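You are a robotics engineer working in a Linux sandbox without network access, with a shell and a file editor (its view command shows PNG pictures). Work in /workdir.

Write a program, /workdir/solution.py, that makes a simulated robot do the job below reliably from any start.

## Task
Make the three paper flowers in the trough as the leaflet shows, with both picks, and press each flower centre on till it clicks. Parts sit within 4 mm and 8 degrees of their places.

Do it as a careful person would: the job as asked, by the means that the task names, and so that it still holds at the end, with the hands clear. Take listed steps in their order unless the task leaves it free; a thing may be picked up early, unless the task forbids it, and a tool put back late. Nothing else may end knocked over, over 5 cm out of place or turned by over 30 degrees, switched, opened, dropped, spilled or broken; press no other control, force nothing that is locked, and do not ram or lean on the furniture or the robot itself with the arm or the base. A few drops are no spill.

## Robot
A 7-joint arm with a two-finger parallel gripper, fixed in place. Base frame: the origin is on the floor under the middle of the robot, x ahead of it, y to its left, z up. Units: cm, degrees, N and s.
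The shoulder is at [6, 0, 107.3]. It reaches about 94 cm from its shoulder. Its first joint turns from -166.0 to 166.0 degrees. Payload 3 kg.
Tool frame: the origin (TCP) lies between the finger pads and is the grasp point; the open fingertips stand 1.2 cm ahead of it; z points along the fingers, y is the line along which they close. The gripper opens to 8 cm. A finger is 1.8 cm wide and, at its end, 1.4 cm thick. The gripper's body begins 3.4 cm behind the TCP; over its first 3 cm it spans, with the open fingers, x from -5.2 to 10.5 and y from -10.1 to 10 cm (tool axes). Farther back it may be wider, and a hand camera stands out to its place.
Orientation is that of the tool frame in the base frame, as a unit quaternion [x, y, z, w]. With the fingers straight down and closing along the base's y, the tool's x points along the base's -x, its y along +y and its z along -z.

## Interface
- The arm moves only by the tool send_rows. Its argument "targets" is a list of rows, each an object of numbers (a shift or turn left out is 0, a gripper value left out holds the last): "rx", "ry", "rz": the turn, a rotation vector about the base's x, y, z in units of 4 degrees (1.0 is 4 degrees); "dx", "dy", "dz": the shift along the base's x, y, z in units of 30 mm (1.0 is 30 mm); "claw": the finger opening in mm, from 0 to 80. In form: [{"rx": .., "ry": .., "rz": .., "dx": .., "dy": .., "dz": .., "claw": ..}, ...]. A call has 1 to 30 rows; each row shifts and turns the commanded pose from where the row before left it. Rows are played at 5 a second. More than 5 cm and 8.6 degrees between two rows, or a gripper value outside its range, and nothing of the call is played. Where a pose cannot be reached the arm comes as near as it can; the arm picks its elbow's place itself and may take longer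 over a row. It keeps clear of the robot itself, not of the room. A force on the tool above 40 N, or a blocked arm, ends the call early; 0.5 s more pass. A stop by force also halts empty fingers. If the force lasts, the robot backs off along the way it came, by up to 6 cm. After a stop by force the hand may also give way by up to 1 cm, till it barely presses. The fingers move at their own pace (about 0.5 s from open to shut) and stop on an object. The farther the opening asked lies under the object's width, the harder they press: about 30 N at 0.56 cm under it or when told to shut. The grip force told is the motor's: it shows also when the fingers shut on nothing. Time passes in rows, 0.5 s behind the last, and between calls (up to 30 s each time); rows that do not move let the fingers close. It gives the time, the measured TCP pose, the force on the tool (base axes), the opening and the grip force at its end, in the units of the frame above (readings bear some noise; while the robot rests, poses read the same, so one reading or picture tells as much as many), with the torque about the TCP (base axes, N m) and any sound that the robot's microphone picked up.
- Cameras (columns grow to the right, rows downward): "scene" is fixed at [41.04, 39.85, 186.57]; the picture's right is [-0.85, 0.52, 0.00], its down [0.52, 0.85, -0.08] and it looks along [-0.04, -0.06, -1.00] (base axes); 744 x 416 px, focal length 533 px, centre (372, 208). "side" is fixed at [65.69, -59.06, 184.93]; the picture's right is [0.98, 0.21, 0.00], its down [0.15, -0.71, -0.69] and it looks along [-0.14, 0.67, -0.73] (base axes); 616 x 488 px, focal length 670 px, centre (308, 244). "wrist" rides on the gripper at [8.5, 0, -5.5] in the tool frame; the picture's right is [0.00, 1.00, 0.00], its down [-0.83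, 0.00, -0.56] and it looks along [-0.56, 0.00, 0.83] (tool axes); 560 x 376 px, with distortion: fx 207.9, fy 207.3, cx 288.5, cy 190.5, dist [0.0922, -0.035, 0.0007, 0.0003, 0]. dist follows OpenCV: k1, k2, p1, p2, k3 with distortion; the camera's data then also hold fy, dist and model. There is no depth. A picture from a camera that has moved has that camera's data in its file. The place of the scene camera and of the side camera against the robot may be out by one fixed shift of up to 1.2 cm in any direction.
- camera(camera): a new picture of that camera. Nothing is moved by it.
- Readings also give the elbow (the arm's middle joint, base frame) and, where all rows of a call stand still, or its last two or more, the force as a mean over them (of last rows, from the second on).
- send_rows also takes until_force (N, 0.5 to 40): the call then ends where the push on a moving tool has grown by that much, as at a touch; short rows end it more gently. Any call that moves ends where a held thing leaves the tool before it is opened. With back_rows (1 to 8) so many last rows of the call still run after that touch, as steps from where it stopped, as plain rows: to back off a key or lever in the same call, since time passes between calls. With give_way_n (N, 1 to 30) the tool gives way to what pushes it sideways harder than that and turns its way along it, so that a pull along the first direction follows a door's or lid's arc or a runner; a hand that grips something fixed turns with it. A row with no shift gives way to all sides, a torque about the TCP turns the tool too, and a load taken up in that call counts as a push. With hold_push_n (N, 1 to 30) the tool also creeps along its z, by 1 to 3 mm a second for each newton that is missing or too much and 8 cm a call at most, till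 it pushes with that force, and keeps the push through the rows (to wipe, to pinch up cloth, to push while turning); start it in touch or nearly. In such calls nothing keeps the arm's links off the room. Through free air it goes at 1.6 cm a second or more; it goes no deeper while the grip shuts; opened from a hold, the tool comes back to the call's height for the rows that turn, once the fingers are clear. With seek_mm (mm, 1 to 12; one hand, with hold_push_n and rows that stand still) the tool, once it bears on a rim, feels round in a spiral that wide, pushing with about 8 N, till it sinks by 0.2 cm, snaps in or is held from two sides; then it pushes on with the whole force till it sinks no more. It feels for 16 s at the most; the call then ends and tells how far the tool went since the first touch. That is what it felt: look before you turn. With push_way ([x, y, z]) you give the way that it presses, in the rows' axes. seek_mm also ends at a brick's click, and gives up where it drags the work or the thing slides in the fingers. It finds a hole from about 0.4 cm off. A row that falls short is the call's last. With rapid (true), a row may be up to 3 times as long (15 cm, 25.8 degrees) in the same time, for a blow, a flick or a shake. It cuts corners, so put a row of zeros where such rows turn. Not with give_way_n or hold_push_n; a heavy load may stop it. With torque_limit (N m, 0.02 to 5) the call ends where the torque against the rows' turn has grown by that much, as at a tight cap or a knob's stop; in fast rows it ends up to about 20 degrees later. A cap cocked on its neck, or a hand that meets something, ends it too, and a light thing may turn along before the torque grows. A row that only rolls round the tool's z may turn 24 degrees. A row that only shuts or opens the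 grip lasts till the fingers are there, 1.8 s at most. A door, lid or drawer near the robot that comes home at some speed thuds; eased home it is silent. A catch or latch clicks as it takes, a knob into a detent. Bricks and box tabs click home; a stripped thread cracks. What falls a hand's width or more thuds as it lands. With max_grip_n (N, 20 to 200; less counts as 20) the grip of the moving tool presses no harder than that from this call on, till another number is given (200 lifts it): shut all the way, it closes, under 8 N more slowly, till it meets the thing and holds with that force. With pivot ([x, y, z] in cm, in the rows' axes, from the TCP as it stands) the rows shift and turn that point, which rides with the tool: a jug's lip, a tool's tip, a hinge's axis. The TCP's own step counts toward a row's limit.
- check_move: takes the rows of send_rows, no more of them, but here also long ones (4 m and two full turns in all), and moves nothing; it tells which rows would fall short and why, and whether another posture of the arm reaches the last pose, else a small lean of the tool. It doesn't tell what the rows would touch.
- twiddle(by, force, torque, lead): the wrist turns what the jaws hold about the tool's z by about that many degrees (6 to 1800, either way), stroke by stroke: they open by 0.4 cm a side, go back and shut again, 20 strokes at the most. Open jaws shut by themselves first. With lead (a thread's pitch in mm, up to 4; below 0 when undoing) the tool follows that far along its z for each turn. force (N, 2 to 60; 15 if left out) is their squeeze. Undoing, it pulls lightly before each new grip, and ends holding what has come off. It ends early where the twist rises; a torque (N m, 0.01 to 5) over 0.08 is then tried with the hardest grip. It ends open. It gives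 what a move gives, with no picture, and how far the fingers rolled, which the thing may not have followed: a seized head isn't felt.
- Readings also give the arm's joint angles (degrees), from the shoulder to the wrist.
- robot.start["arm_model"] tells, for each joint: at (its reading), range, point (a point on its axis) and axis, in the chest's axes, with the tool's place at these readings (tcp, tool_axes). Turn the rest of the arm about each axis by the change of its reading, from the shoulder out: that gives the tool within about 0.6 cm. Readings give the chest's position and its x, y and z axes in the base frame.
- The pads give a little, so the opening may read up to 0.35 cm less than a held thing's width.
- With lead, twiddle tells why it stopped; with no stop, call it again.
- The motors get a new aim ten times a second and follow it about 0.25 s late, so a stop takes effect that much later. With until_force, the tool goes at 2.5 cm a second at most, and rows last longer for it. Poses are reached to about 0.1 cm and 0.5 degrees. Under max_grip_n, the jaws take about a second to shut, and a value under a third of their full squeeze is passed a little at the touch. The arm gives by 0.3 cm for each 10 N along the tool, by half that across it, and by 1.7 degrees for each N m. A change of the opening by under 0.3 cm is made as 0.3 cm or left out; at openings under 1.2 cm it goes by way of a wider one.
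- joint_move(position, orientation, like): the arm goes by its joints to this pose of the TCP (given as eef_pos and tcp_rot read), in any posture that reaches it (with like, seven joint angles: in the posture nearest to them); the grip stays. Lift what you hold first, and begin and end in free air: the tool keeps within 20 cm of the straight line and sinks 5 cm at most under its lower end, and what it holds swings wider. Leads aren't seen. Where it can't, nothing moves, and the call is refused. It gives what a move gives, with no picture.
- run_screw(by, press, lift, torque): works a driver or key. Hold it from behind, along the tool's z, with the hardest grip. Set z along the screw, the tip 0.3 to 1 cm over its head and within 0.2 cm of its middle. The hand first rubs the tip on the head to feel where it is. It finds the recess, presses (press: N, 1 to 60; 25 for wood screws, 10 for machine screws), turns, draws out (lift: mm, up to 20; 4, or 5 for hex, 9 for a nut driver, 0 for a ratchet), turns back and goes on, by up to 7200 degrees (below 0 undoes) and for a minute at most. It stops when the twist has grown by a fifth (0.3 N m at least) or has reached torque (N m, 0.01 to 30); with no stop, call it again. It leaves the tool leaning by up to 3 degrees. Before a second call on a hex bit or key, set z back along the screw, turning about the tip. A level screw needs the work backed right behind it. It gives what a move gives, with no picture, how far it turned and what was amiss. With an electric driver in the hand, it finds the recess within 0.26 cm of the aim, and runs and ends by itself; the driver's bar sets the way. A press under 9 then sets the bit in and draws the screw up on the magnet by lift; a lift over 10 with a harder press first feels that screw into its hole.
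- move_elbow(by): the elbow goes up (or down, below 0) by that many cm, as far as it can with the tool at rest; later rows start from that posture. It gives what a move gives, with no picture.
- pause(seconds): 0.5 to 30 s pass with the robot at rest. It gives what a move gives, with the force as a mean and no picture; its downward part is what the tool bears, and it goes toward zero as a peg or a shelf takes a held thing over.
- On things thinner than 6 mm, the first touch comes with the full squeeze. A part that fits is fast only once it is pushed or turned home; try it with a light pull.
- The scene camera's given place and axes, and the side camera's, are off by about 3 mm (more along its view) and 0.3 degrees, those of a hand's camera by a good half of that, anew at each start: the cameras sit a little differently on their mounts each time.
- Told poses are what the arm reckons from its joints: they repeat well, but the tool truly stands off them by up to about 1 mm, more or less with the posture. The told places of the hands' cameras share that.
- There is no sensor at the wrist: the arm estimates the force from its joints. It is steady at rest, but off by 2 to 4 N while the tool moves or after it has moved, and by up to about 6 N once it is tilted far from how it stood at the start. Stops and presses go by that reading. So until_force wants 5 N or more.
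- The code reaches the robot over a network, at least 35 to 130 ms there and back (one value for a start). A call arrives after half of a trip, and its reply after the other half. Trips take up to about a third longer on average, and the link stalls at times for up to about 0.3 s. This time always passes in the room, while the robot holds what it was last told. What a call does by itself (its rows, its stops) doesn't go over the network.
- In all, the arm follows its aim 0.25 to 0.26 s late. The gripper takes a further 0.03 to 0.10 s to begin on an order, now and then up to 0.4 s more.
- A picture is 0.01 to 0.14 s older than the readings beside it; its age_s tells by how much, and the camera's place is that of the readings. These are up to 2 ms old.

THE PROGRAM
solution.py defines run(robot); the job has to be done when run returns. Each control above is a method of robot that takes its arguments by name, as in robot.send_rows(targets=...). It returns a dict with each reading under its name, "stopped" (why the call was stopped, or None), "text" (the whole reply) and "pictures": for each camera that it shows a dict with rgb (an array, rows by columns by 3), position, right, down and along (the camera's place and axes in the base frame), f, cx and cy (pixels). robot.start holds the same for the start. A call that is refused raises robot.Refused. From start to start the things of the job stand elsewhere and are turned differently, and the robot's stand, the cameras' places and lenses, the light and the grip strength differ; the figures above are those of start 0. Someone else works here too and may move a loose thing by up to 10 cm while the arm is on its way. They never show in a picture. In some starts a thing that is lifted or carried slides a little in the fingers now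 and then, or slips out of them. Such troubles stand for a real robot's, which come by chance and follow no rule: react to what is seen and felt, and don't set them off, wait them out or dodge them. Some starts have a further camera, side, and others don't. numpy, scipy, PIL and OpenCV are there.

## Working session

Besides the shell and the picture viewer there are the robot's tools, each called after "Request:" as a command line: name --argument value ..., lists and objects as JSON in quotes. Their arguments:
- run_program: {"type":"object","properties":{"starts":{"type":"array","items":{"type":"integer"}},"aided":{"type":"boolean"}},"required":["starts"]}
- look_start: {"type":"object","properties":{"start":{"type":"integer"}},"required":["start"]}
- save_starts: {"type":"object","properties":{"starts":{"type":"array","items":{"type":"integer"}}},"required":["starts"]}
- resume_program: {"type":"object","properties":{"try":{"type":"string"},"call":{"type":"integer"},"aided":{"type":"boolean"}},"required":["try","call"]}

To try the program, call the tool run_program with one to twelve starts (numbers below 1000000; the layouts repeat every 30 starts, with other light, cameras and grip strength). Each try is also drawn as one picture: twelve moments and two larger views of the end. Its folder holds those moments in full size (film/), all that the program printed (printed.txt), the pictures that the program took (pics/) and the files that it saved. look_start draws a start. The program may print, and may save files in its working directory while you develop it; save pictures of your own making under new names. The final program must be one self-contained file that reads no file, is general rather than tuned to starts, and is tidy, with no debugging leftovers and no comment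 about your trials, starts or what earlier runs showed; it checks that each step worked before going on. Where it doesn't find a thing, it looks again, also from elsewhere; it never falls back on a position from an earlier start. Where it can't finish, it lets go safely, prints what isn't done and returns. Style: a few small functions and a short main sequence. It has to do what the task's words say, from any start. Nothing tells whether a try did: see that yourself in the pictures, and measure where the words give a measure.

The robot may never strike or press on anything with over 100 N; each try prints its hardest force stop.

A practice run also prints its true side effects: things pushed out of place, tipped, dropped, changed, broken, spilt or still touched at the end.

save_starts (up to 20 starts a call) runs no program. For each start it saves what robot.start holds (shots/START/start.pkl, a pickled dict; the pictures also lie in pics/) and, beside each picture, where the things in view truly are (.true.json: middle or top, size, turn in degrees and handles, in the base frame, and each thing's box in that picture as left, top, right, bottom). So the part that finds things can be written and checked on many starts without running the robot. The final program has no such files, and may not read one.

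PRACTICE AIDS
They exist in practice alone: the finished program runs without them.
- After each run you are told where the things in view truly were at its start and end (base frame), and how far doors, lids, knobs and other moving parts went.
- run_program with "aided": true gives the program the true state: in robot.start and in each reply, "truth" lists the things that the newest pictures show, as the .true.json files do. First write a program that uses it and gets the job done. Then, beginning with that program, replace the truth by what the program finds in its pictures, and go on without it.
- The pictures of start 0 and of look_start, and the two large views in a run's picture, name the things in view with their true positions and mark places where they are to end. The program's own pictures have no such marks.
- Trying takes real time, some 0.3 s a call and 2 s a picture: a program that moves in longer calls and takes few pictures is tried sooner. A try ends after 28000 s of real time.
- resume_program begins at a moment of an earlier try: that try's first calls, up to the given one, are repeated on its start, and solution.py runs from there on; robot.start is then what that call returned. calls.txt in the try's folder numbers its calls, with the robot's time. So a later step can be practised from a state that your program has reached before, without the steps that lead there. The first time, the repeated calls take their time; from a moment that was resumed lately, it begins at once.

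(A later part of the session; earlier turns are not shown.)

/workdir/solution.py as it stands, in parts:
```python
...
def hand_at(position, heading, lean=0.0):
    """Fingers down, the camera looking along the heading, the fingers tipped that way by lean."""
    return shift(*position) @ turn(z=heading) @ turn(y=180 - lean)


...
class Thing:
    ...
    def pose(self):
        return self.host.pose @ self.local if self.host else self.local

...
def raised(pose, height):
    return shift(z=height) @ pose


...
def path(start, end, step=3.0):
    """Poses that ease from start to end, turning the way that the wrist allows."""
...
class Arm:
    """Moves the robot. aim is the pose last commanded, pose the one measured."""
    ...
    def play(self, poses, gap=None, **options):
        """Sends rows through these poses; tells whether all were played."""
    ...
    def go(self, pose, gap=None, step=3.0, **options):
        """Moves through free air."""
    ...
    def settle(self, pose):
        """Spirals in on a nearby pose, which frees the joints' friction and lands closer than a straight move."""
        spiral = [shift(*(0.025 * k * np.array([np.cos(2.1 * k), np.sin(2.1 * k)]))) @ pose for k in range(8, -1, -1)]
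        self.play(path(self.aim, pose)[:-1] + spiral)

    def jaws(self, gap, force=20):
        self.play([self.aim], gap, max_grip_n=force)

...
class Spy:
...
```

```bash
cd /workdir && cat src/e_job.py; cat src/z_dev.py; cat build.sh lg.sh
```

```text
# ---------------------------------------------------------------- the job

FLAT = (1, 1, 0.05, 0.1, 0.1, 15)


def level(pose):
    return shift(*pose[:3, 3]) @ turn(z=bearing(pose[:3, 0]))


def vantage(point, height, swing=0.0):
    """An upright hand at this height, with the point in the clear part of the camera's picture."""
    heading = bearing(point[:3] - SHOULDER) + swing
    position = carry(shift(*point[:2]) @ turn(z=heading), [8.5 - 0.45 * (height + 5.5 - TABLE), 0, height])
    out = position[:2] - SHOULDER[:2]
    return hand_at([*(SHOULDER[:2] + out * np.clip(norm(out), 32, 75) / norm(out)), height], heading)


class Job:
    """What is known about the table, and the steps that change it."""

    def __init__(self, robot):
        self.robot, self.arm = robot, Arm(robot)
        self.trough, self.leaflet, self.racks = make_trough(), make_leaflet(), make_racks()
        self.rack_tray, self.peg_tray = make_tray(), make_tray()
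        self.parts = make_parts(self.trough)
        self.done, self.held, self.hold = [], None, None

    # ---- keeping clear

    def obstacles(self, near, without=()):
        things = [self.trough, self.leaflet, self.racks, self.rack_tray, self.peg_tray] + self.parts
        boxes = [carry(thing.pose, thing.solid) for thing in things if thing.local is not None and thing not in without]
        boxes = np.vstack(boxes + [[box((-300, 300), (-300, 300), (0, TABLE))]])
        return boxes[norm(near[:2].clip(boxes.min(1)[:, :2], boxes.max(1)[:, :2]) - near[:2], axis=1) < 25]

    def travel(self, pose, gap=None):
        """Goes up, across above everything, and down to the pose."""
        arm, body = self.arm, bounds(hand_shape(8))
        hang = 1.2 if self.held is None else max(self.hold[2, 3], 1.2)
        if norm((pose - arm.aim)[:2, 3]) + norm(turn_of(pose @ inv(arm.aim))) / 5 > 0.3:
            for height in OVER_ALL + hang + np.arange(0, 16, 3):
                start, end = (raised(stop, max(height - stop[2, 3], 0)) for stop in (arm.aim, pose))
                if all(clearance(carry(p, body), self.obstacles(p[:3, 3])) > 0.8 for p in path(start, end)):
                    break
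            if start[2, 3] > arm.aim[2, 3] + 0.2:
                arm.go(start)
            arm.go(end, gap)
        if not np.allclose(arm.aim, pose):
            arm.go(pose, gap)

    def easiest(self, hands, gap, without):
        """Of these poses of the hand, the one that is easiest to reach from above: (cost, pose)."""
        best, body = (np.inf, None), bounds(hand_shape(gap))
        obstacles = self.obstacles(hands[0][:3, 3], without)
        for cost, hand in sorted(((max(strain(h), strain(raised(h, 15))), h) for h in hands), key=lambda c: c[0]):
            if cost < best[0]:
                room = clearance(np.vstack([carry(raised(hand, z), body) for z in (0, 2, 4, 7)]), obstacles)
                best = min(best, (cost + max(1.2 - room, 0) + 40 * max(0.2 - room, 0), hand), key=lambda c: c[0])
        return best

    def plan_release(self, part, hold):
        """The hand's pose for letting the part go. Leaves slide the last of the way, as the stem meets the palm."""
        seat = level(part.base.pose @ part.seat)
        drops = np.arange(max(part.depth - 4.4, 0), part.depth - 1.3, 0.7) if part.kind == 'leaves' else [0]
        plans = [self.easiest([raised(seat, drop) @ spin @ inv(hold) for spin in part.spins()], part.width + 0.8,
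                              (part, part.base if part.base.host else None)) for drop in drops]
        return min(((cost + 0.5 * k, hand) for k, (cost, hand) in enumerate(plans)), key=lambda plan: plan[0])

    def plan_grasp(self, part):
        """The hand's pose on the part, chosen so that both taking and placing it are easy."""
        best = (12, None)
        for lean, side in itertools.product((0, 7, -7, 14, -14, 21, -21), (90, -90)):
            grip = part.grip @ hand_at((0, 0, 0), side, lean)
            if best[0] > 0.08 * abs(lean) + 0.5:
                cost, hand = self.easiest([level(part.pose) @ spin @ grip for spin in part.spins()],
                                          part.width + 0.8, (part,))
                if cost < best[0]:
                    best = min(best, (cost + self.plan_release(part, inv(grip))[0], hand), key=lambda plan: plan[0])
        note('plan', part, best)
        if best[1] is None:
            raise Trouble(f'no room to take the {part.name}')
        return inv(level(part.pose)) @ best[1]

    # ---- finding things

    def look_at(self, point, height, swing=0.0):
        self.travel(vantage(point, height, swing), None if self.held else 8)
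        return self.arm.look()

    def mask(self, view, things):
        """The pixels that these things cover, as far as it is known where they are."""
        covered = [view.silhouette(thing.solid, thing.pose) for thing in things if thing.local is not None]
        return grown(np.any(covered + [view.hidden], axis=0), 1)

    def read_table(self, view):
        """Finds both trays, the trough and the leaflet in one picture; tells whether all are there."""
        trays = sorted(find_trays(view), key=lambda pose: -max(self.rack_match(view, pose)[0], 0))
        if len(trays) != 2:
            return False
        self.rack_tray.put(trays[0])
        self.peg_tray.put(trays[1])
        middle, trays = (trays[0] + trays[1])[:3, 3] / 2, [(self.rack_tray.pieces, pose) for pose in trays]
        ignore = np.any([view.silhouette(*tray) for tray in trays], axis=0)
        rests = [shift(z=TABLE) @ turn(z=angle) for angle in range(0, 360, 15)]
        score, pose = find(view, self.trough, rests, middle, 25, FLAT, ignore)
        if score < 0.12:
            return False
        self.trough.put(pose)
        rests = [shift(z=TABLE) @ turn(z=bearing(middle) - angle) @ turn(x=59.3) for angle in range(30, 151, 10)]
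        score, pose = find(view, self.leaflet, rests, middle, 45, FLAT, ignore | self.mask(view, [self.trough]))
        self.leaflet.put(pose)
        note('table', self, view)
        return score > 0.25

    def rack_match(self, view, tray):
        return max((slide(view, self.racks, tray @ turn(z=angle), 1) for angle in (0, 180)), key=lambda match: match[0])

    def survey(self):
        """Looks over the table, which lies under the scene camera, from high up."""
        scene = self.robot.start['pictures']['scene']
        middle = np.array(scene['position']) + np.multiply(scene['along'], scene['position'][2] - TABLE)
        for reach, swing, height in (38, 0, 113), (38, 0, 122), (48, 0, 120), (40, 15, 120), (40, -15, 120):
            heading = bearing(middle - SHOULDER) + swing
            pose = hand_at(carry(shift(*SHOULDER[:2]) @ turn(z=heading), (reach, 0, height)), heading)
            self.arm.swing_to(pose)
            self.arm.go(pose, 8)
            error, share = mount_error(self.arm.look(), self.arm.gap)
            self.arm.mount_error += error * (share > 0.5)
            if self.read_table(self.arm.look()):
                return self.find_trough()
        raise Trouble('the trays, the trough and the leaflet were not all found')

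    def find_trough(self):
        """Looks at the trough from close by. Once its holes are filled, it is taken to face the same way as before."""
        trough = self.trough
        for height, swing in (97, 0), (104, 0), (100, 35), (100, -35):
            view = self.look_at(trough.pose[:3, 3], height, swing)
            angles = range(-60, 61, 12) if self.done else range(0, 360, 15)
            rests = [placed_at(trough.pose @ turn(z=angle), [0, 0, TABLE]) for angle in angles]
            score, pose = find(view, trough, rests, trough.pose[:3, 3], 18, FLAT, self.mask(view, [self.leaflet]))
            note('trough', self, view, score, pose)
            if score > 0.15:
                return trough.put(level(pose))
        raise Trouble('the trough was not found')

    def look_at_tray(self, tray, spot, swing):
        """Looks at a spot of a tray, and follows the tray if it has been moved."""
        for pose in find_trays(self.look_at(tray.pose[:3, 3], 102, swing)):
            if norm((pose - tray.pose)[:3, 3]) < 20:
                tray.put(max((pose, pose @ turn(z=180)), key=lambda p: p[:3, 0] @ tray.pose[:3, 0]))
        return self.look_at(carry(tray.pose, spot), 97, swing)

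    def find_in_racks(self, swing):
        """Sees which picks and stems stand where in the racks."""
        view = self.look_at(self.rack_tray.pose[:3, 3], 101, swing)
        trays = [pose for pose in find_trays(view) if norm((pose - self.rack_tray.pose)[:3, 3]) < 20]
        pose, share = fit(self.racks, self.rack_match(view, (trays + [self.rack_tray.pose])[0])[1], [view], FLAT)
        note('racks', self, view, share, pose)
        if share < 0.5:
            raise Trouble('the racks were not found')
        self.racks.put(level(pose))
        self.rack_tray.put(level(pose))
        for part in self.loose(*self.racks.places):
            matches = [slide(view, part, self.racks.pose @ place, 0.2) for place in self.racks.places[part.kind]]
            k = np.argmax([score for score, _ in matches])
            note('found', part, view, matches[k][0], matches[k][1])
            part.put(self.racks.pose @ self.racks.places[part.kind][k] if matches[k][0] > 0.12 else None)
        return view

    def find_on_pegs(self, swing):
        """Sees where the leaves and the petal rings are."""
        view = self.look_at(self.peg_tray.pose[:3, 3], 98, swing)
        for pose in find_trays(view):
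            if norm((pose - self.peg_tray.pose)[:3, 3]) < 20:
                self.peg_tray.put(pose)
        ignore = ~view.silhouette(self.peg_tray.pieces, raised(self.peg_tray.pose, 0.5))
        ignore = ~grown(~ignore, 4) | self.mask(view, [self.trough] + self.done)
        for part in self.loose('leaves', 'ring'):
            rests = [shift(z=PEG_TOP) @ turn(z=angle) for angle in range(0, 360 // part.turns, 12)]
            score, pose = find(view, part, rests, self.peg_tray.pose[:3, 3], 22, FLAT, ignore)
            note('found', part, view, score, pose)
            part.put(level(pose) if score > 0.3 else None)
            ignore |= self.mask(view, [part]) if part.kind == 'leaves' else False

    def find_centres(self, swing):
        """Sees where the flower centres are, on the racks' tray or around it."""
        views = [self.find_in_racks(swing)]
        views += [self.look_at(carry(self.racks.pose, (x, -12, 0)), 95, swing) for x in (-9, 9)]
        ignores = [self.mask(view, [self.trough, self.leaflet] + self.done) for view in views]
        for part in self.loose('centre'):
            matches = [(0.0, None)]
            for view, ignore in zip(views, ignores):
                for colours in {tuple(part.colours[:1]), tuple(part.colours)}:
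                    plain = Thing(part.name, colours, part.pieces, 0)
                    pose = find(view, plain, [shift(z=TRAY_FLOOR)], self.racks.pose[:3, 3], 32, FLAT, ignore)[1]
                    if pose is not None:
                        pose, share = fit(part, self.on_floor(pose), views, FLAT)
                        matches.append((share * np.max([slide(v, plain, pose, 0.2)[0] for v in views]), pose))
            score, pose = max(matches, key=lambda match: match[0])
            note('found', part, views[0], score, pose)
            part.put(self.on_floor(pose) if score > 0.08 else None)

    def on_floor(self, pose):
        on_tray = any((abs(inv(tray.pose) @ pose)[:2, 3] < (13, 15)).all() for tray in (self.rack_tray, self.peg_tray))
        return placed_at(level(pose), [*pose[:2, 3], TRAY_FLOOR if on_tray else TABLE])

    def loose(self, *kinds):
        return [part for part in self.parts if part.kind in kinds and part not in self.done]

    def search(self, part):
        finder = {'pick': self.find_in_racks, 'stem': self.find_in_racks, 'centre': self.find_centres}
        for swing in 0, 35, -35:
            finder.get(part.kind, self.find_on_pegs)(swing)
            if part.local is not None:
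                return
        raise Trouble(f'the {part.name} was not found')

    # ---- taking and placing

    def take(self, part):
        arm, grasp = self.arm, self.plan_grasp(part)
        self.travel(raised(part.pose @ grasp, 4), part.width + 0.8 + 1.5 * (part.kind in ('stem', 'leaves')))
        view = arm.look()
        above = 2.5 if part.kind in self.racks.places else -9
        pose, share = fit(part, part.pose, [view], (0.4, 0.4, 0.03, 1, 1, 5), above=above, reaches=(8, 5, 3, 2, 1.5))
        note('close', part, view, share, pose)
        if share < 0.35:
            raise Trouble(f'the {part.name} is no longer where it was')
        part.put(placed_at(level(pose), carry(pose, part.grip[:3, 3]) - level(pose)[:3, :3] @ part.grip[:3, 3]))
        arm.go(raised(part.pose @ grasp, 2), part.width + 0.8)
        arm.go(part.pose @ grasp, step=1, until_force=12)
        arm.settle(part.pose @ grasp)
        if part.kind == 'ring':
            arm.jaws(part.squeeze + 0.32)
            arm.jaws(part.squeeze)
        else:
            arm.jaws(part.width - 1.2, 30 if part.kind == 'centre' else 20)
        self.held, self.hold = part, inv(arm.pose) @ part.pose
        self.hold[1, 3] = inv(grasp)[1, 3]
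        part.put(None)
        if abs(arm.gap - part.width) > 0.45:
            raise Trouble(f'the jaws missed the {part.name}')
        arm.go(raised(arm.aim, 3), step=0.8)

    def see_held(self, views):
        """Measures how the part sits in the hand."""
        part = self.held
        spread = (0.15, 0.04, 0.08, 1, 3, 3)
        hold, share = fit(part, self.hold, [view.from_tool() for view in views], spread, frame=np.eye(4))
        note('held', part, views[-1], share, hold, self.hold)
        if share < 0.3:
            raise Trouble(f'the {part.name} is not in the hand as it should be')
        self.hold = hold

    def see_base(self, views):
        """Measures where the trough is, and the tip of the stem that takes the held part."""
        part = self.held
        views = [view.hiding(view.silhouette(part.pieces, view.tool @ self.hold)) for view in views]
        covers = [np.any([view.silhouette(p.pieces, p.pose) for p in self.done] + [view.hidden], 0) for view in views]
        pose = raised(self.trough.pose, TABLE - self.trough.pose[2, 3])
        pose, share = fit(self.trough, pose, [view.hiding(c) for view, c in zip(views, covers)],
                          (0.3, 0.3, 0.05, 0.1, 0.1, 2), reaches=(8, 5, 3, 2, 1.5))
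        note('base', self.trough, views[-1], share, pose)
        if share < 0.4:
            return False
        self.trough.put(level(pose))
        stem = part.base
        if stem.host:
            top = max([4] + [p.seat[2, 3] + p.size[2] for p in self.done if p.base is stem])
            pose, share = fit(stem, stem.pose, views, (0.03, 0.03, 0.03, 1.5, 1.5, 0.01), above=top - 0.2)
            note('stem', stem, views[-1], share, pose)
            stem.put(pose, self.trough)
        return share > 0.25

    def mouth(self, part):
        """The part's pose where it begins to go into the trough or onto its stem."""
        return placed_at(self.trough.pose @ part.seat, carry(part.base.pose @ part.seat, (0, 0, part.depth)))

    def line_up(self, part):
        """Brings the held part just above its place, by looks from the side and from above; gives the way down."""
        arm = self.arm
        cost, release = self.plan_release(part, self.hold)
        spin = level(inv(level(part.base.pose @ part.seat)) @ release @ self.hold)
        gap, spin = 2.5 if part.kind == 'ring' else 1.0, placed_at(spin, np.zeros(3))
        way = gap + self.mouth(part)[2, 3] - (release @ self.hold)[2, 3]
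        for _ in range(3):
            above = raised(self.mouth(part) @ spin, gap) @ inv(self.hold)
            aside = raised(above, max(OVER_ALL - self.mouth(part)[2, 3] - gap, 0)) @ shift(y=6)
            self.travel(min(aside, aside @ shift(y=-12), key=lambda pose: norm(pose[:3, 3] - SHOULDER)))
            views = [arm.look()]
            self.see_held(views)
            if self.see_base(views):
                break
            self.find_trough()
        else:
            raise Trouble(f'the place of the {part.name} was not seen')
        self.travel(raised(self.mouth(part) @ spin, gap) @ inv(self.hold))
        arm.settle(arm.aim)
        for _ in range(5):
            views[1:] = [arm.look()]
            self.see_held(views[1:])
            if not self.see_base(views):
                raise Trouble(f'the place of the {part.name} was lost from sight')
            now, goal = views[1].tool @ self.hold, raised(self.mouth(part) @ spin, gap)
            miss, twist = (goal - now)[:3, 3], turn_of(goal @ inv(now))
            note('miss', miss, twist)
            if norm(miss[:2]) < 0.04 and norm(twist) < 2:
                break
            arm.settle((goal @ inv(now) if norm(twist) > 2 else shift(*miss)) @ arm.aim)
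        else:
            miss[:] = 0
        return shift(*miss) @ arm.aim, way

    def put_in(self, part):
        arm = self.arm
        start, way = self.line_up(part)
        if part.kind == 'ring':
            arm.go(raised(start, 0.1 - way), step=0.4)
        else:
            if not arm.play(path(arm.aim, raised(start, -way), 0.4), until_force=8):
                if start[2, 3] - arm.pose[2, 3] < min(way - 0.4, 2.5):
                    arm.go(start, step=1)
                    raise Trouble(f'the {part.name} did not go in')
                arm.play([raised(arm.aim, 0.15)])
        if part.kind == 'centre':
            self.press_home()
        arm.jaws(part.width + 0.8)
        self.held = None
        part.put(part.base.pose @ part.seat, part.base)
        arm.go(raised(arm.aim, 3), step=1)

    def press_home(self):
        arm, start = self.arm, self.arm.aim
        for _ in range(7):
            arm.play([raised(arm.aim, -0.25)])
            if 'snap' in arm.reply['text'] or 'click' in arm.reply['text']:
                break
        else:
            arm.go(start, step=0.5)
            raise Trouble('the centre did not click')
        arm.play(path(arm.aim, raised(start, -0.2), 0.5))

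    def check(self, part):
        """Sees that the part sits in its place."""
        view = self.look_at(part.pose[:3, 3], 93)
        above = 2.5 if part.base is self.trough else -9
        spread = (0.1, 0.1, 0.2, 2, 2, 6)
        pose, share = fit(part, part.pose, [view], spread, above=above, reaches=(8, 5, 3, 2, 1.5))
        note('check', part, view, share, pose)
        self.done.append(part)
        if part.base is self.trough:
            marks = self.trough.marks
            marks.pop(np.argmin([norm(mark.mean(0)[:2] - part.seat[:2, 3]) for mark in marks]))


def run(robot):
    job = Job(robot)
    try:
        job.survey()
        for part in job.parts:
            job.search(part)
            job.take(part)
            job.put_in(part)
            job.check(part)
    except Trouble as trouble:
        print('Not done:', trouble)


# ---- development only
import time, pickle
np.set_printoptions(suppress=True, linewidth=200, precision=2)
LOG = open('log.txt', 'w'); STATE = dict(n=0, calls=0, pics=0, job=None, truth=[])
def say(*a): print(*a, file=LOG, flush=True)
def brief(p): return 'None' if p is None else f'{p[:3, 3]} yaw {bearing(p[:3, 0]):.1f} tilt {tilt_of(p):.1f}'
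def picture(name, view, items, crop=True):
    im = cv2.resize(np.uint8((view.rgb * 200).clip(0, 255))[..., ::-1], None, fx=2, fy=2, interpolation=cv2.INTER_CUBIC).copy()
    for thing, pose in items:
        if pose is None: continue
        for pcs in [thing.pieces] + ([thing.marks] if thing.marks else []):
            for u in view.project(outline(view, pcs, pose, -9)[0]) * 2 + .5: cv2.circle(im, (int(round(u[0])), int(round(u[1]))), 0, (0, 0, 255), -1)
    cv2.imwrite(f"d{STATE['pics']:03d}_{name}.jpg", im, [cv2.IMWRITE_JPEG_QUALITY, 88])
def truth_of(thing, pose):
    key = {'ring': 'petal', 'leaves': 'leaf', 'racks': 'zz'}.get(thing.name.split()[-1], thing.name.split()[-1])
    if pose is None: return ''
    mid = carry(pose, thing.middle)
    c = [t for t in STATE['truth'] if key in t['name']]
    if not c: return ''
    t = min(c, key=lambda t: norm(np.array(t['centre']) - mid))
    if norm(np.array(t['centre']) - mid) > 3: return ''
    k = 360 / thing.turns if thing.turns else 1e-6
    return f"| err {mid - t['centre']} yaw {(bearing(pose[:3, 0]) - t['yaw'] + k / 2) % k - k / 2:.1f} true tilt {t['tilt']}"
def note(what, *a):
    if what == 'rows':
        arm, n, gap, opt = a; r = arm.reply
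        extra = [l[:110] for l in r['text'].split('\n') if not l.startswith(('clock', 'eef', 'tcp', 'contact', 'torque', 'finger_gap', 'gripper_f', 'joint', 'elbow', 'chest', 'mean'))]
        say(f"    #{STATE['calls']} t{r['clock']:.0f} n{n} {arm.pose[:3, 3]} h{heading_of(arm.pose):.0f} e{(arm.pose - arm.aim)[:3, 3]} F{r['contact_force']} gap {r['finger_gap']} {r['gripper_force']}", *extra)
    elif what == 'look': pass
    elif what == 'plan': say(f"#{STATE['calls']} PLAN", a[0].name, f'{a[1][0]:.2f}', None if a[1][1] is None else f'heading {heading_of(a[1][1]):.0f} lean {180 - tilt_of(a[1][1]):.0f}')
    elif what == 'table':
        j, v = a; T = [j.trough, j.leaflet, j.rack_tray, j.peg_tray]
        picture('table', v, [(t, t.pose) for t in T]); say('table', *[brief(t.pose) for t in T], j.arm.mount_error)
    elif what in ('trough', 'racks'):
        j, v, s, p = a; t = getattr(j, what); say(f" p{STATE['pics']}", what, f'{s:.2f}', brief(p), truth_of(t, p))
        if what == 'trough' or s < .6: picture(what, v, [(t, p)])
    elif what in ('found', 'close', 'base', 'stem', 'check'):
        t, v, s, p = a; say(f" p{STATE['pics']}", what, t.name, f'{s:.2f}', brief(p), truth_of(t, p))
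        j = STATE['job']
        if what in ('base', 'stem'): picture('place', v.hiding(v.hidden & False), [(t, p)] + ([(j.trough, j.trough.pose)] if what == 'stem' else []) + [(j.held, v.tool @ j.hold)] * (j.held is not None))
        elif what != 'found' or t.kind == 'centre': picture(what + '_' + t.name.replace(' ', '_'), v, [(t, p)])
    elif what == 'held':
        t, v, s, h, old = a; say(f" p{STATE['pics']}", 'held', t.name, f'{s:.2f}', h[:3, 3], 'change', (h - old)[:3, 3], turn_of(h @ inv(old)), truth_of(t, v.tool @ h))
        picture('held', v, [(t, v.tool @ h)])
    else: say(what, *a)
class Spy:
    def __init__(s, robot): s.r, s.start = robot, robot.start
    def __getattr__(s, name):
        def call(**k):
            r = getattr(s.r, name)(**k); STATE['calls'] += 1; STATE['pics'] += name == 'camera'
            if r.get('truth'): STATE['truth'] = r['truth']
            return r
        return call
real_run, real_init = run, Job.__init__
def init(s, robot): real_init(s, robot); STATE['job'] = s
Job.__init__ = init
def run(robot):
    t = time.process_time()
    real_run(Spy(robot))
    print('calls', STATE['calls'], 'pics', STATE['pics'], 'cpu', round(time.process_time() - t), 'done', len(STATE['job'].done))
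#!/bin/bash
cd /workdir
cat src/a_geometry.py src/b_things.py src/c_vision.py src/d_arm.py src/e_job.py > core.py
if [ "$1" = final ]; then grep -v '^ *note(' core.py > solution.py; else cat core.py src/z_dev.py > solution.py; fi
printf '\n\ndef note(*a): pass\n' >> core.py
python3 -m py_compile solution.py && wc -l solution.py
#!/bin/bash
# usage: lg.sh rundir [pattern]  : non-motion lines, plus motion lines that carry a message
grep -vE '^    #.*gap [0-9.]+ [0-9.]+$' runs/$1/log.txt | grep -E "${2:-.}" | cut -c1-${3:-170}
```

```bash
cd /workdir && ls; ls runs; ls tmp | head -50; ls shots/0 shots/0/pics; cat truth.py | head -60; cat tv.py; cat sheet.py
```

```text
__pycache__
build.sh
bundle.py
cam.py
core.py
data.py
dev.py
lg.sh
pics
runs
shapes.py
sheet.py
shots
solution.py
src
start0
t1.py
t2.py
t3.py
t4.py
t5.py
t6.py
tmp
truth.py
tv.py
vis.py
003_start1
004_start0
005_start0
006_start0
007_start0
008_start0
009_start0
010_start0
010_start2
010_start5
011_start0
011_start2
011_start4
012_start0
013_start30
013_start33
013_start37
013_start41
013_start51
013_start59
014_start30
014_start34
015_start0
016_start0
016_start1
017_start0
018_start0
019_start0
a.png
b.png
c.png
c2.py
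c3.py
centres.json
col.py
leaflet.png
m.py
rect.py
s.png
t1.py
shots/0:
pics
start.pkl

shots/0/pics:
000_scene.json
000_scene.png
000_scene.true.json
000_side.json
000_side.png
000_side.true.json
000_wrist.json
000_wrist.png
000_wrist.true.json
import json,glob,pickle,numpy as np
def truth(s):
    out={}
    L=[]
    for f in glob.glob(f'shots/{s}/pics/*.true.json'):
        for t in json.load(open(f))['things']:
            if not any(t['name']==u['name'] and t['centre']==u['centre'] for u in L): L.append(t)
    return L
def start(s): return pickle.load(open(f'shots/{s}/start.pkl','rb'))
if __name__=='__main__':
  for s in range(30):
    L=truth(s); st=start(s)
    tr=[t for t in L if t['name']=='flower trough'][0]
    ls=[t for t in L if t['name']=='long stem']
    print(s,'eef',st['eef_pos'],st['chest position'],'trough',tr['centre'],tr['yaw'],tr['size'],'long',[(t['centre'],t['yaw']) for t in ls],'centres',[(t['centre'],t['tilt']) for t in L if t['name']=='flower centre'], len(L), set(t['name'] for t in L)-{'flower trough','short stem','long stem','medium stem','leaf pair','large petal ring','small petal ring','heart pick','butterfly pick','flower centre'})
from core import *
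import core, data, time, sheet
def draw(view,items,scale=2,crop=None):
    im=np.uint8((view.rgb*200).clip(0,255))[...,::-1];im=cv2.resize(im,None,fx=scale,fy=scale,interpolation=cv2.INTER_CUBIC).copy();U=[]
    for thing,pose in items:
        if pose is None: continue
        for pcs in [thing.pieces]+([thing.marks] if thing.marks else []):
            p,n=outline(view,pcs,pose,-9);uv=(view.project(p)+.5)*scale-.5;U.append(uv)
            for u in uv: cv2.circle(im,(int(round(u[0])),int(round(u[1]))),1 if scale>2 else 0,(0,0,255),-1)
    if crop:
        c=np.vstack(U);c=((c.min(0)+c.max(0))/2).astype(int);im=cv2.getRectSubPix(im,crop,(float(c[0]),float(c[1])))
    return im
def views(s):
    L,T=data.survey(s)
    e,sh=mount_error(View(L[0][1],L[0][0]['gap'],np.zeros(3)),L[0][0]['gap'])
    return [View(p,l['gap'],e) for l,p in L],T
def diff(p,t,turns=1):
    d=inv(t)@p;y=bearing(d[:2,0]);k=360/turns if turns else 1e-9
    return np.r_[p[:3,3]-t[:3,3],(y+k/2)%k-k/2,tilt_of(p)].round(2)
import sys,cv2,numpy as np
def sheet(files,out,cols=3,scale=1.0,labels=True):
    ims=[cv2.imread(f) if isinstance(f,str) else f for f in files]
    ims=[cv2.resize(i,None,fx=scale,fy=scale,interpolation=cv2.INTER_CUBIC if scale>1 else cv2.INTER_AREA) for i in ims]
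    h=max(i.shape[0] for i in ims);w=max(i.shape[1] for i in ims)
    rows=(len(ims)+cols-1)//cols
    S=np.zeros((rows*h,cols*w,3),np.uint8)
    for k,i in enumerate(ims):
        r,c=divmod(k,cols);S[r*h:r*h+i.shape[0],c*w:c*w+i.shape[1]]=i
        if labels: cv2.putText(S,str(k) if labels is True else str(labels[k]),(c*w+4,r*h+16),0,0.55,(0,0,255),2)
    cv2.imwrite(out,S)
if __name__=='__main__':
    sheet(sys.argv[4:],sys.argv[1],int(sys.argv[2]),float(sys.argv[3]))
```

View /workdir/start0/pics/000_scene.png

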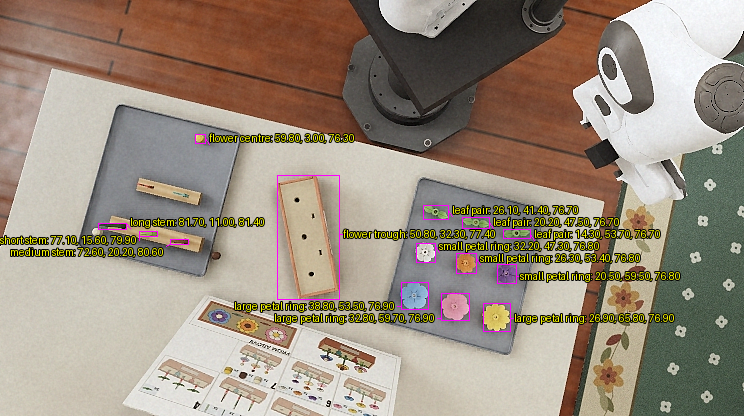

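View /workdir/tmp/leaflet.png

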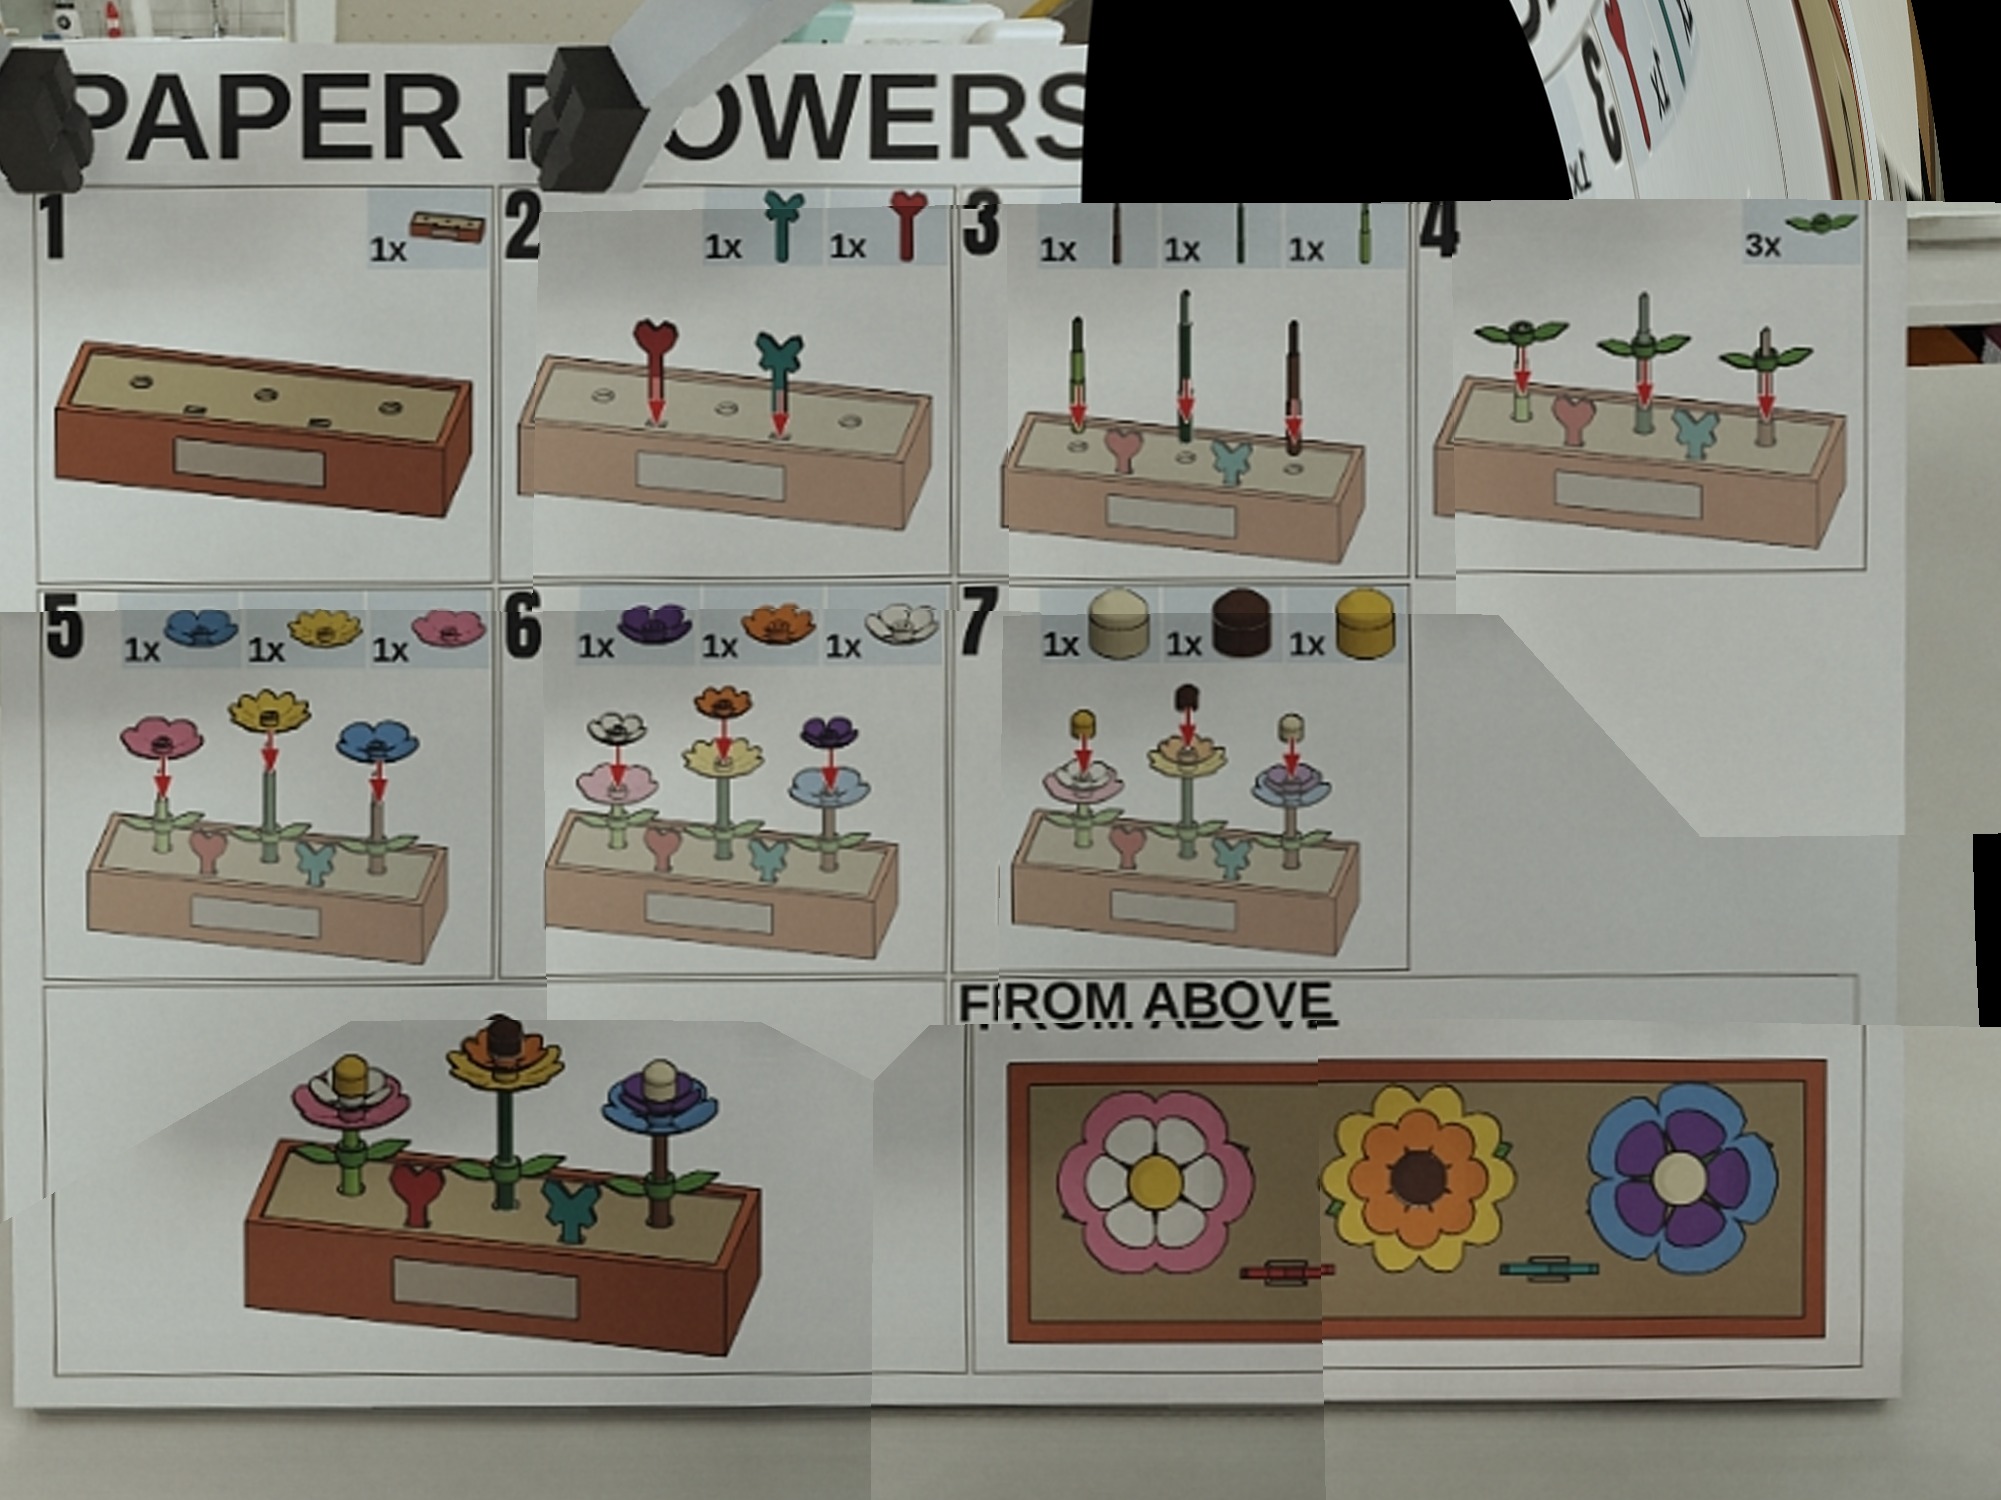

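```bash
cd /workdir && cat runs/016_start0/printed.txt | tail -5; ls runs/016_start0 | head -20; ./lg.sh 016_start0 . 150 | tail -60
```

```text
Not done: the yellow ring is not in the hand as it should be
calls 269 pics 66 cpu 9 done 9
calls.txt
d002_table.jpg
d003_trough.jpg
d005_close_red_pick.jpg
d006_held.jpg
d006_place.jpg
d007_held.jpg
d007_place.jpg
d008_check_red_pick.jpg
d010_close_teal_pick.jpg
d011_held.jpg
d011_place.jpg
d012_held.jpg
d012_place.jpg
d013_held.jpg
d013_place.jpg
d014_held.jpg
d014_place.jpg
d015_held.jpg
d015_place.jpg
 p49 held green leaves 0.91 [0.07 0.04 1.31] change [ 0.  0. -0.] [0.09 0.09 0.  ] | err [-0.01 -0.08  0.04] yaw -1.0 true tilt 1
 p49 base trough 0.99 [50.84 32.21 74.93] yaw -110.1 tilt 0.0 | err [ 0.04 -0.09 -0.05] yaw -0.1 true tilt 0
 p49 stem dark green stem 0.94 [51.41 32.01 77.03] yaw -110.1 tilt 0.3 | err [ 0.01 -0.06 -0.07] yaw 0.0 true tilt 0
miss [ 0.02 -0.05 -0.03] [-0.18 -0.09 -0.03]
 p50 held green leaves 0.91 [0.07 0.04 1.31] change [ 0. -0. -0.] [ 0.1  -0.01 -0.  ] | err [ 0.02 -0.03  0.03] yaw -1.0 true tilt 1
 p50 base trough 0.98 [50.83 32.22 74.94] yaw -110.1 tilt 0.0 | err [ 0.04 -0.08 -0.04] yaw -0.1 true tilt 0
 p50 stem dark green stem 0.95 [51.41 32.01 77.05] yaw -110.1 tilt 0.4 | err [ 0.01 -0.05 -0.05] yaw 0.0 true tilt 0
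miss [-0.    0.01 -0.01] [-0.19  0.01 -0.01]
    #196 t277 n14 [51.46 32.12 87.67] h91 e[0. 0. 0.] F[0.0, 0.7, 1.1] gap 1.33 19.2 stopped in row 10: the force on the tool changed by as much as wa
 p51 check green leaves 0.90 [51.42 32.   81.03] yaw -84.2 tilt 0.5 | err [ 0.01 -0.09  0.01] yaw -0.2 true tilt 0
 p52 found green leaves 0.68 [14.45 53.58 76.3 ] yaw 153.8 tilt 0.0 | err [ 0.05 -0.12  0.08] yaw -0.2 true tilt 0
 p52 found pink ring 0.93 [32.9  59.51 76.3 ] yaw 14.1 tilt 0.0 | err [ 0.   -0.19 -0.02] yaw 0.1 true tilt 0
 p52 found yellow ring 0.90 [27.04 65.6  76.3 ] yaw 25.6 tilt 0.0 | err [ 0.04 -0.2  -0.02] yaw -0.4 true tilt 0
 p52 found blue ring 0.87 [38.75 53.42 76.3 ] yaw 25.8 tilt 0.0 | err [ 0.04 -0.04 -0.02] yaw -0.2 true tilt 0
 p52 found white ring 0.83 [32.28 47.23 76.3 ] yaw 13.8 tilt 0.0 | err [-0.02 -0.17  0.02] yaw -0.2 true tilt 0
 p52 found orange ring 0.88 [26.42 53.32 76.3 ] yaw 43.5 tilt 0.0 | err [ 0.02 -0.18  0.02] yaw -0.5 true tilt 0
 p52 found purple ring 0.89 [20.56 59.39 76.3 ] yaw 26.6 tilt 0.0 | err [ 0.13 -0.07  0.02] yaw 0.6 true tilt 0
#204 PLAN green leaves 0.26 heading 154 lean 0
 p53 close green leaves 0.99 [14.42 53.66 76.3 ] yaw 153.7 tilt 0.1 | err [ 0.02 -0.04  0.08] yaw -0.3 true tilt 0
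 p54 held green leaves 0.91 [0.06 0.04 1.32] change [0.04 0.04 0.  ] [-0.09  1.25  0.54] | err [-0.05 -0.07  0.06] yaw -0.7 true tilt 0
 p54 base trough 0.98 [50.89 32.25 75.  ] yaw -110.1 tilt 0.0 | err [ 0.09 -0.05  0.01] yaw -0.1 true tilt 0
 p54 stem light brown stem 0.96 [48.88 25.   77.1 ] yaw -110.1 tilt 0.1 | err [0.08 0.   0.05] yaw 0.0 true tilt 0
 p55 held green leaves 0.88 [0.07 0.04 1.32] change [ 0.01  0.   -0.  ] [0.09 0.19 0.12] | err [-0.05 -0.11  0.  ] yaw -1.1 true tilt 1
 p55 base trough 0.98 [50.91 32.27 74.96] yaw -110.0 tilt 0.0 | err [ 0.11 -0.03 -0.03] yaw -0.0 true tilt 0
 p55 stem light brown stem 0.92 [48.9  25.02 77.06] yaw -110.0 tilt 0.2 | err [0.09 0.01 0.01] yaw -0.0 true tilt 0
miss [ 0.03  0.01 -0.07] [0.44 0.01 0.09]
    #220 t312 n14 [48.97 25.14 86.19] h91 e[0. 0. 0.] F[-1.8, 0.9, 2.0] gap 1.33 18.7 stopped in row 10: the force on the tool changed by as much as w
 p56 check green leaves 0.84 [48.89 24.96 81.  ] yaw -86.7 tilt 0.6 | err [ 0.08 -0.04 -0.03] yaw -0.7 true tilt 0
 p57 found pink ring 0.92 [32.9  59.56 76.3 ] yaw 13.8 tilt 0.0 | err [ 0.   -0.14 -0.02] yaw -0.2 true tilt 0
 p57 found yellow ring 0.89 [27.04 65.66 76.3 ] yaw -10.0 tilt 0.0 | err [ 0.04 -0.14 -0.02] yaw -0.0 true tilt 0
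 p57 found blue ring 0.87 [38.75 53.45 76.3 ] yaw 25.8 tilt 0.0 | err [ 0.03 -0.01 -0.02] yaw -0.2 true tilt 0
 p57 found white ring 0.86 [32.27 47.27 76.3 ] yaw 14.0 tilt 0.0 | err [-0.03 -0.13  0.03] yaw 0.0 true tilt 0
 p57 found orange ring 0.89 [26.42 53.37 76.3 ] yaw -1.1 tilt 0.0 | err [ 0.02 -0.13  0.02] yaw -0.1 true tilt 0
 p57 found purple ring 0.89 [20.57 59.46 76.3 ] yaw 25.7 tilt 0.0 | err [ 0.14 -0.    0.02] yaw -0.3 true tilt 0
#228 PLAN pink ring 0.11 heading 104 lean 0
 p58 close pink ring 0.99 [32.85 59.74 76.3 ] yaw 13.8 tilt 0.3 | err [-0.04  0.04 -0.02] yaw -0.2 true tilt 0
 p59 held pink ring 0.92 [-0.04  0.    1.87] change [-0.06  0.    0.11] [0.8  0.51 0.56] | err [0.03 0.05 0.02] yaw -0.7 true tilt 1
 p59 base trough 0.97 [50.82 32.23 75.02] yaw -110.0 tilt 0.0 | err [ 0.02 -0.07  0.03] yaw 0.0 true tilt 0
 p59 stem light green stem 0.90 [53.95 39.06 77.12] yaw -110.0 tilt 0.1 | err [ 0.05 -0.04  0.02] yaw 0.0 true tilt 0
 p60 held pink ring 0.93 [-0.07 -0.    1.89] change [-0.03 -0.01  0.02] [ 0.2 -0.   0.2] | err [-0.02  0.14 -0.01] yaw -0.3 true tilt 1
 p60 base trough 0.98 [50.82 32.23 75.03] yaw -110.1 tilt 0.1 | err [ 0.02 -0.06  0.04] yaw -0.1 true tilt 0
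 p60 stem light green stem 0.84 [53.97 39.06 77.13] yaw -110.1 tilt 0.3 | err [ 0.07 -0.01  0.03] yaw -0.0 true tilt 0
miss [0.1  0.07 0.02] [-0.18  0.34  0.25]
 p61 held pink ring 0.92 [-0.09 -0.    1.91] change [-0.02  0.    0.02] [-0.12 -0.07 -0.1 ] | err [-0.08  0.1  -0.1 ] yaw -0.2 true tilt 1
 p61 base trough 0.98 [50.81 32.21 75.08] yaw -110.1 tilt 0.1 | err [ 0.01 -0.08  0.09] yaw -0.1 true tilt 0
 p61 stem light green stem 0.85 [53.96 39.04 77.18] yaw -110.1 tilt 0.1 | err [ 0.05 -0.05  0.08] yaw 0.0 true tilt 0
miss [ 0.03 -0.14  0.05] [-0.23  0.22  0.16]
 p62 held pink ring 0.92 [-0.1  -0.    1.91] change [-0.01 -0.    0.  ] [ 0.07 -0.04 -0.01] | err [-0.01  0.06 -0.13] yaw -0.2 true tilt 1
 p62 base trough 0.98 [50.83 32.24 74.99] yaw -110.1 tilt 0.1 | err [ 0.03 -0.05  0.01] yaw -0.1 true tilt 0
 p62 stem light green stem 0.86 [53.98 39.07 77.1 ] yaw -110.1 tilt 0.2 | err [ 0.07 -0.02 -0.  ] yaw 0.0 true tilt 0
miss [-0.03  0.02 -0.1 ] [-0.29  0.27  0.13]
 p63 check pink ring 0.95 [53.96 39.07 83.36] yaw -109.6 tilt 2.6 | err [-0.02 -0.05  0.04] yaw -0.6 true tilt 3
 p64 found yellow ring 0.90 [27.01 65.64 76.3 ] yaw 25.9 tilt 0.0 | err [ 0.11 -0.16 -0.02] yaw -0.1 true tilt 0
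 p64 found blue ring 0.87 [38.72 53.44 76.3 ] yaw 25.6 tilt 0.0 | err [-0.   -0.02 -0.02] yaw -0.4 true tilt 0
 p64 found white ring 0.85 [32.24 47.25 76.3 ] yaw 13.6 tilt 0.0 | err [-0.06 -0.05  0.02] yaw -0.4 true tilt 0
 p64 found orange ring 0.88 [26.38 53.35 76.3 ] yaw -1.3 tilt 0.0 | err [-0.02 -0.15  0.02] yaw -0.3 true tilt 0
 p64 found purple ring 0.90 [20.53 59.44 76.3 ] yaw 25.9 tilt 0.0 | err [ 0.1  -0.03  0.02] yaw -0.1 true tilt 0
#257 PLAN yellow ring 0.13 heading 116 lean 0
 p65 close yellow ring 1.00 [26.96 65.8  76.3 ] yaw 25.9 tilt 0.2 | err [ 0.06  0.   -0.02] yaw -0.1 true tilt 0
 p66 held yellow ring 0.00 [0.03 0.   1.77] change [-0.  0.  0.] [-0.  0. -0.] 
```

```bash
cd /workdir && for r in 017 018 019; do echo == $r; cat runs/${r}_start0/printed.txt | cut -c1-200 | head -70; done
```

```text
== 017
56 5.6 0.1 5.6 0.0 False  
55.5 5.6 0.0 5.6 0.0 False  
55 5.31 1.6 5.63 0.0 False  
54.5 5.63 0.0 5.63 0.0 False  
54 5.37 1.0 5.37 1.2 False stopped in row 1: the held thing left the tool; th 
53.5 5.31 1.6 5.31 1.3 False stopped in row 1: the held thing left the tool; th 
53 5.28 0.0 5.28 0.0 True stopped in row 1: the held thing left the tool; th 
52.5 5.28 0.1 5.28 0.1 False  
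52 5.22 0.7 5.22 0.6 False  
51.5 5.13 0.3 5.13 0.8 False  
51 4.96 2.0 4.96 1.2 False  
== 018
pink 1.2 56:5.6/0.6 55.5:5.6/0.7 55:5.54/0.5 54.5:5.45/1.0L 54:5.39/0.8L
pink 1.45 56:5.6/0.9 55.5:5.6/0.1 55:5.54/0.8 54.5:5.45/0.8 54:5.39/0.9L
pink 1.7 56:5.6/0.7 55.5:5.6/0.0 55:5.34/2.2 54.5:5.51/2.0 54:5.31/2.1L
pink 2.0 56:5.63/0.0 55.5:5.54/0.9 55:5.34/0.8 54.5:5.45/1.1 54:5.39/0.8L
yellow 1.2 56:5.6/0.3 55.5:5.6/0.6 55:5.54/0.0 54.5:5.45/0.1 54:5.45/0.1
yellow 1.45 56:5.63/0.1 55.5:5.54/0.1 55:5.54/0.1 54.5:5.45/0.1 54:5.45/0.1
yellow 1.7 56:5.63/0.0 55.5:5.54/0.0 55:5.54/0.1 54.5:5.45/0.0 54:5.45/0.1
yellow 2.0 56:5.63/0.1 55.5:5.54/0.0 55:5.54/0.0 54.5:5.45/0.1 54:5.45/0.1
blue 1.2 54.5:5.45/0.0 54:5.45/0.1 53.5:5.37/0.7 53:5.31/1.0 52.5:5.22/1.5L 52:5.13/2.0L
blue 1.45 54.5:5.42/0.2 54:5.42/0.0 53.5:5.37/1.3 53:5.28/0.4 52.5:4.76/13.8 52:5.25/0.2
blue 1.7 54.5:5.45/0.0 54:5.45/0.0 53.5:5.34/0.1 53:5.34/0.1 52.5:5.25/0.0 52:5.25/0.1
blue 2.0 54.5:5.45/0.0 54:5.45/0.2 53.5:5.34/0.0 53:5.34/0.1 52.5:5.25/0.1 52:5.25/0.1
== 019
pink -46 0.5 1.7 5.97/0.1 5.68/0.1 5.28/0.1 4.76/4.7L
pink -46 0.5 1.3 6.06/0.1 5.65/0.0 5.25/0.0 4.73/3.5L 4.52/5.5L
pink -47 0.5 2.05 6.0/0.1 5.6/0.1 5.31/0.1 4.93/0.8L 4.52/5.3L
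pink -46 0.25 1.7 6.0/0.0 5.6/0.0 4.99/19.5
pink -48 0 0.95 6.03/0.0 5.63/0.1 5.16/2.2
pink -47 0 1.7 6.03/0.0 5.63/0.0 5.16/2.1
yellow -44 0.5 1.7 6.06/0.2 5.65/0.1 5.28/0.8 4.35/10.1CRACKL
yellow -44 0.5 1.3 6.03/0.0 5.63/0.0 5.34/0.1 4.93/0.0 4.52/2.1L 4.21/23.2
yellow -41 0.5 2.05 6.0/0.0 5.6/0.1 5.31/0.2 4.9/0.0 4.61/0.0 4.21/28.7L
yellow -42 0.25 1.7 6.06/0.1 5.65/0.0 5.34/0.1 4.96/0.5 4.58/1.0L 4.32/30.1L
Traceback (most recent call last):
  File "solution.py", line 11, in run
    yaw=bearing(P[:,0]);yaw=(yaw+46+180/n)%(360/n)-180/n-46
                ~^^^^^
TypeError: 'NoneType' object is not subscriptable
```

```bash
cd /workdir && cat > exp.sh <<'E'
#!/bin/bash
# usage: exp.sh file : core + dev logging + experiment's own run()
cd /workdir; ./build.sh >/dev/null; cat $1 >> solution.py; python3 -m py_compile solution.py
E
chmod +x exp.sh; cat > tmp/e_hub.py <<'E'

def run(robot):
    robot = Spy(robot); arm = Arm(robot)
    def rings():
        r = robot.camera(camera='scene')
        return [t for t in r['truth'] if 'large' in t['name']]
    arm.go(raised(arm.aim, 8))
    for xy in (32.9, 59.7), (26.9, 65.8), (38.75, 53.5):
        near = lambda: min(rings(), key=lambda t: norm(np.array(t['centre'][:2]) - xy))
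        t = {'centre': [*xy, 76.9], 'yaw': 14 if xy[0] == 32.9 else 26}
        arm.go(hand_at([*xy, 83], 104 if xy[0] == 32.9 else 116), 2.0)
        t = [t for t in robot.camera(camera='wrist')['truth'] if 'large' in t['name']]
        t = min(t, key=lambda t: norm(np.array(t['centre'][:2]) - xy)); print(t)
        c = np.array(t['centre']); h = 104 if xy[0] == 32.9 else 116
        if xy[0] == 38.75: c[:2] -= 0.0
        arm.go(hand_at([*c[:2], 79], h), 1.7); arm.settle(arm.aim)
        for z in np.arange(78.6, 77.45, -0.1):
            arm.play([hand_at([*c[:2], z], h)] + [hand_at([*c[:2], z], h)] * 2)
            f = arm.reply['contact_force']; print('  z %.2f %.2f' % (z, arm.pose[2, 3]), f, arm.gap, 'crack' in arm.reply['text'])
            if z == 78.6: f0 = f[2]
            if f[2] - f0 > 3: break
        arm.play([raised(arm.aim, 0.08)])
        arm.jaws(0.4); print('closed', arm.pose[2, 3], arm.gap, arm.reply['gripper_force'], arm.reply['stopped'], 'crack' in arm.reply['text'])
        low = arm.aim
        arm.play(path(arm.aim, raised(low, 3), 0.8)); print('lift', arm.gap, arm.reply['gripper_force'], arm.reply['stopped'])
        r = robot.camera(camera='wrist')
        print(min([t for t in r['truth'] if 'large' in t['name']], key=lambda t: norm(np.array(t['centre'][:2]) - xy)))
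        arm.play(path(arm.aim, raised(low, 0.05), 0.5)); arm.jaws(1.9); arm.go(raised(arm.aim, 6))
E
./exp.sh tmp/e_hub.py
```

```text
(no output)
```

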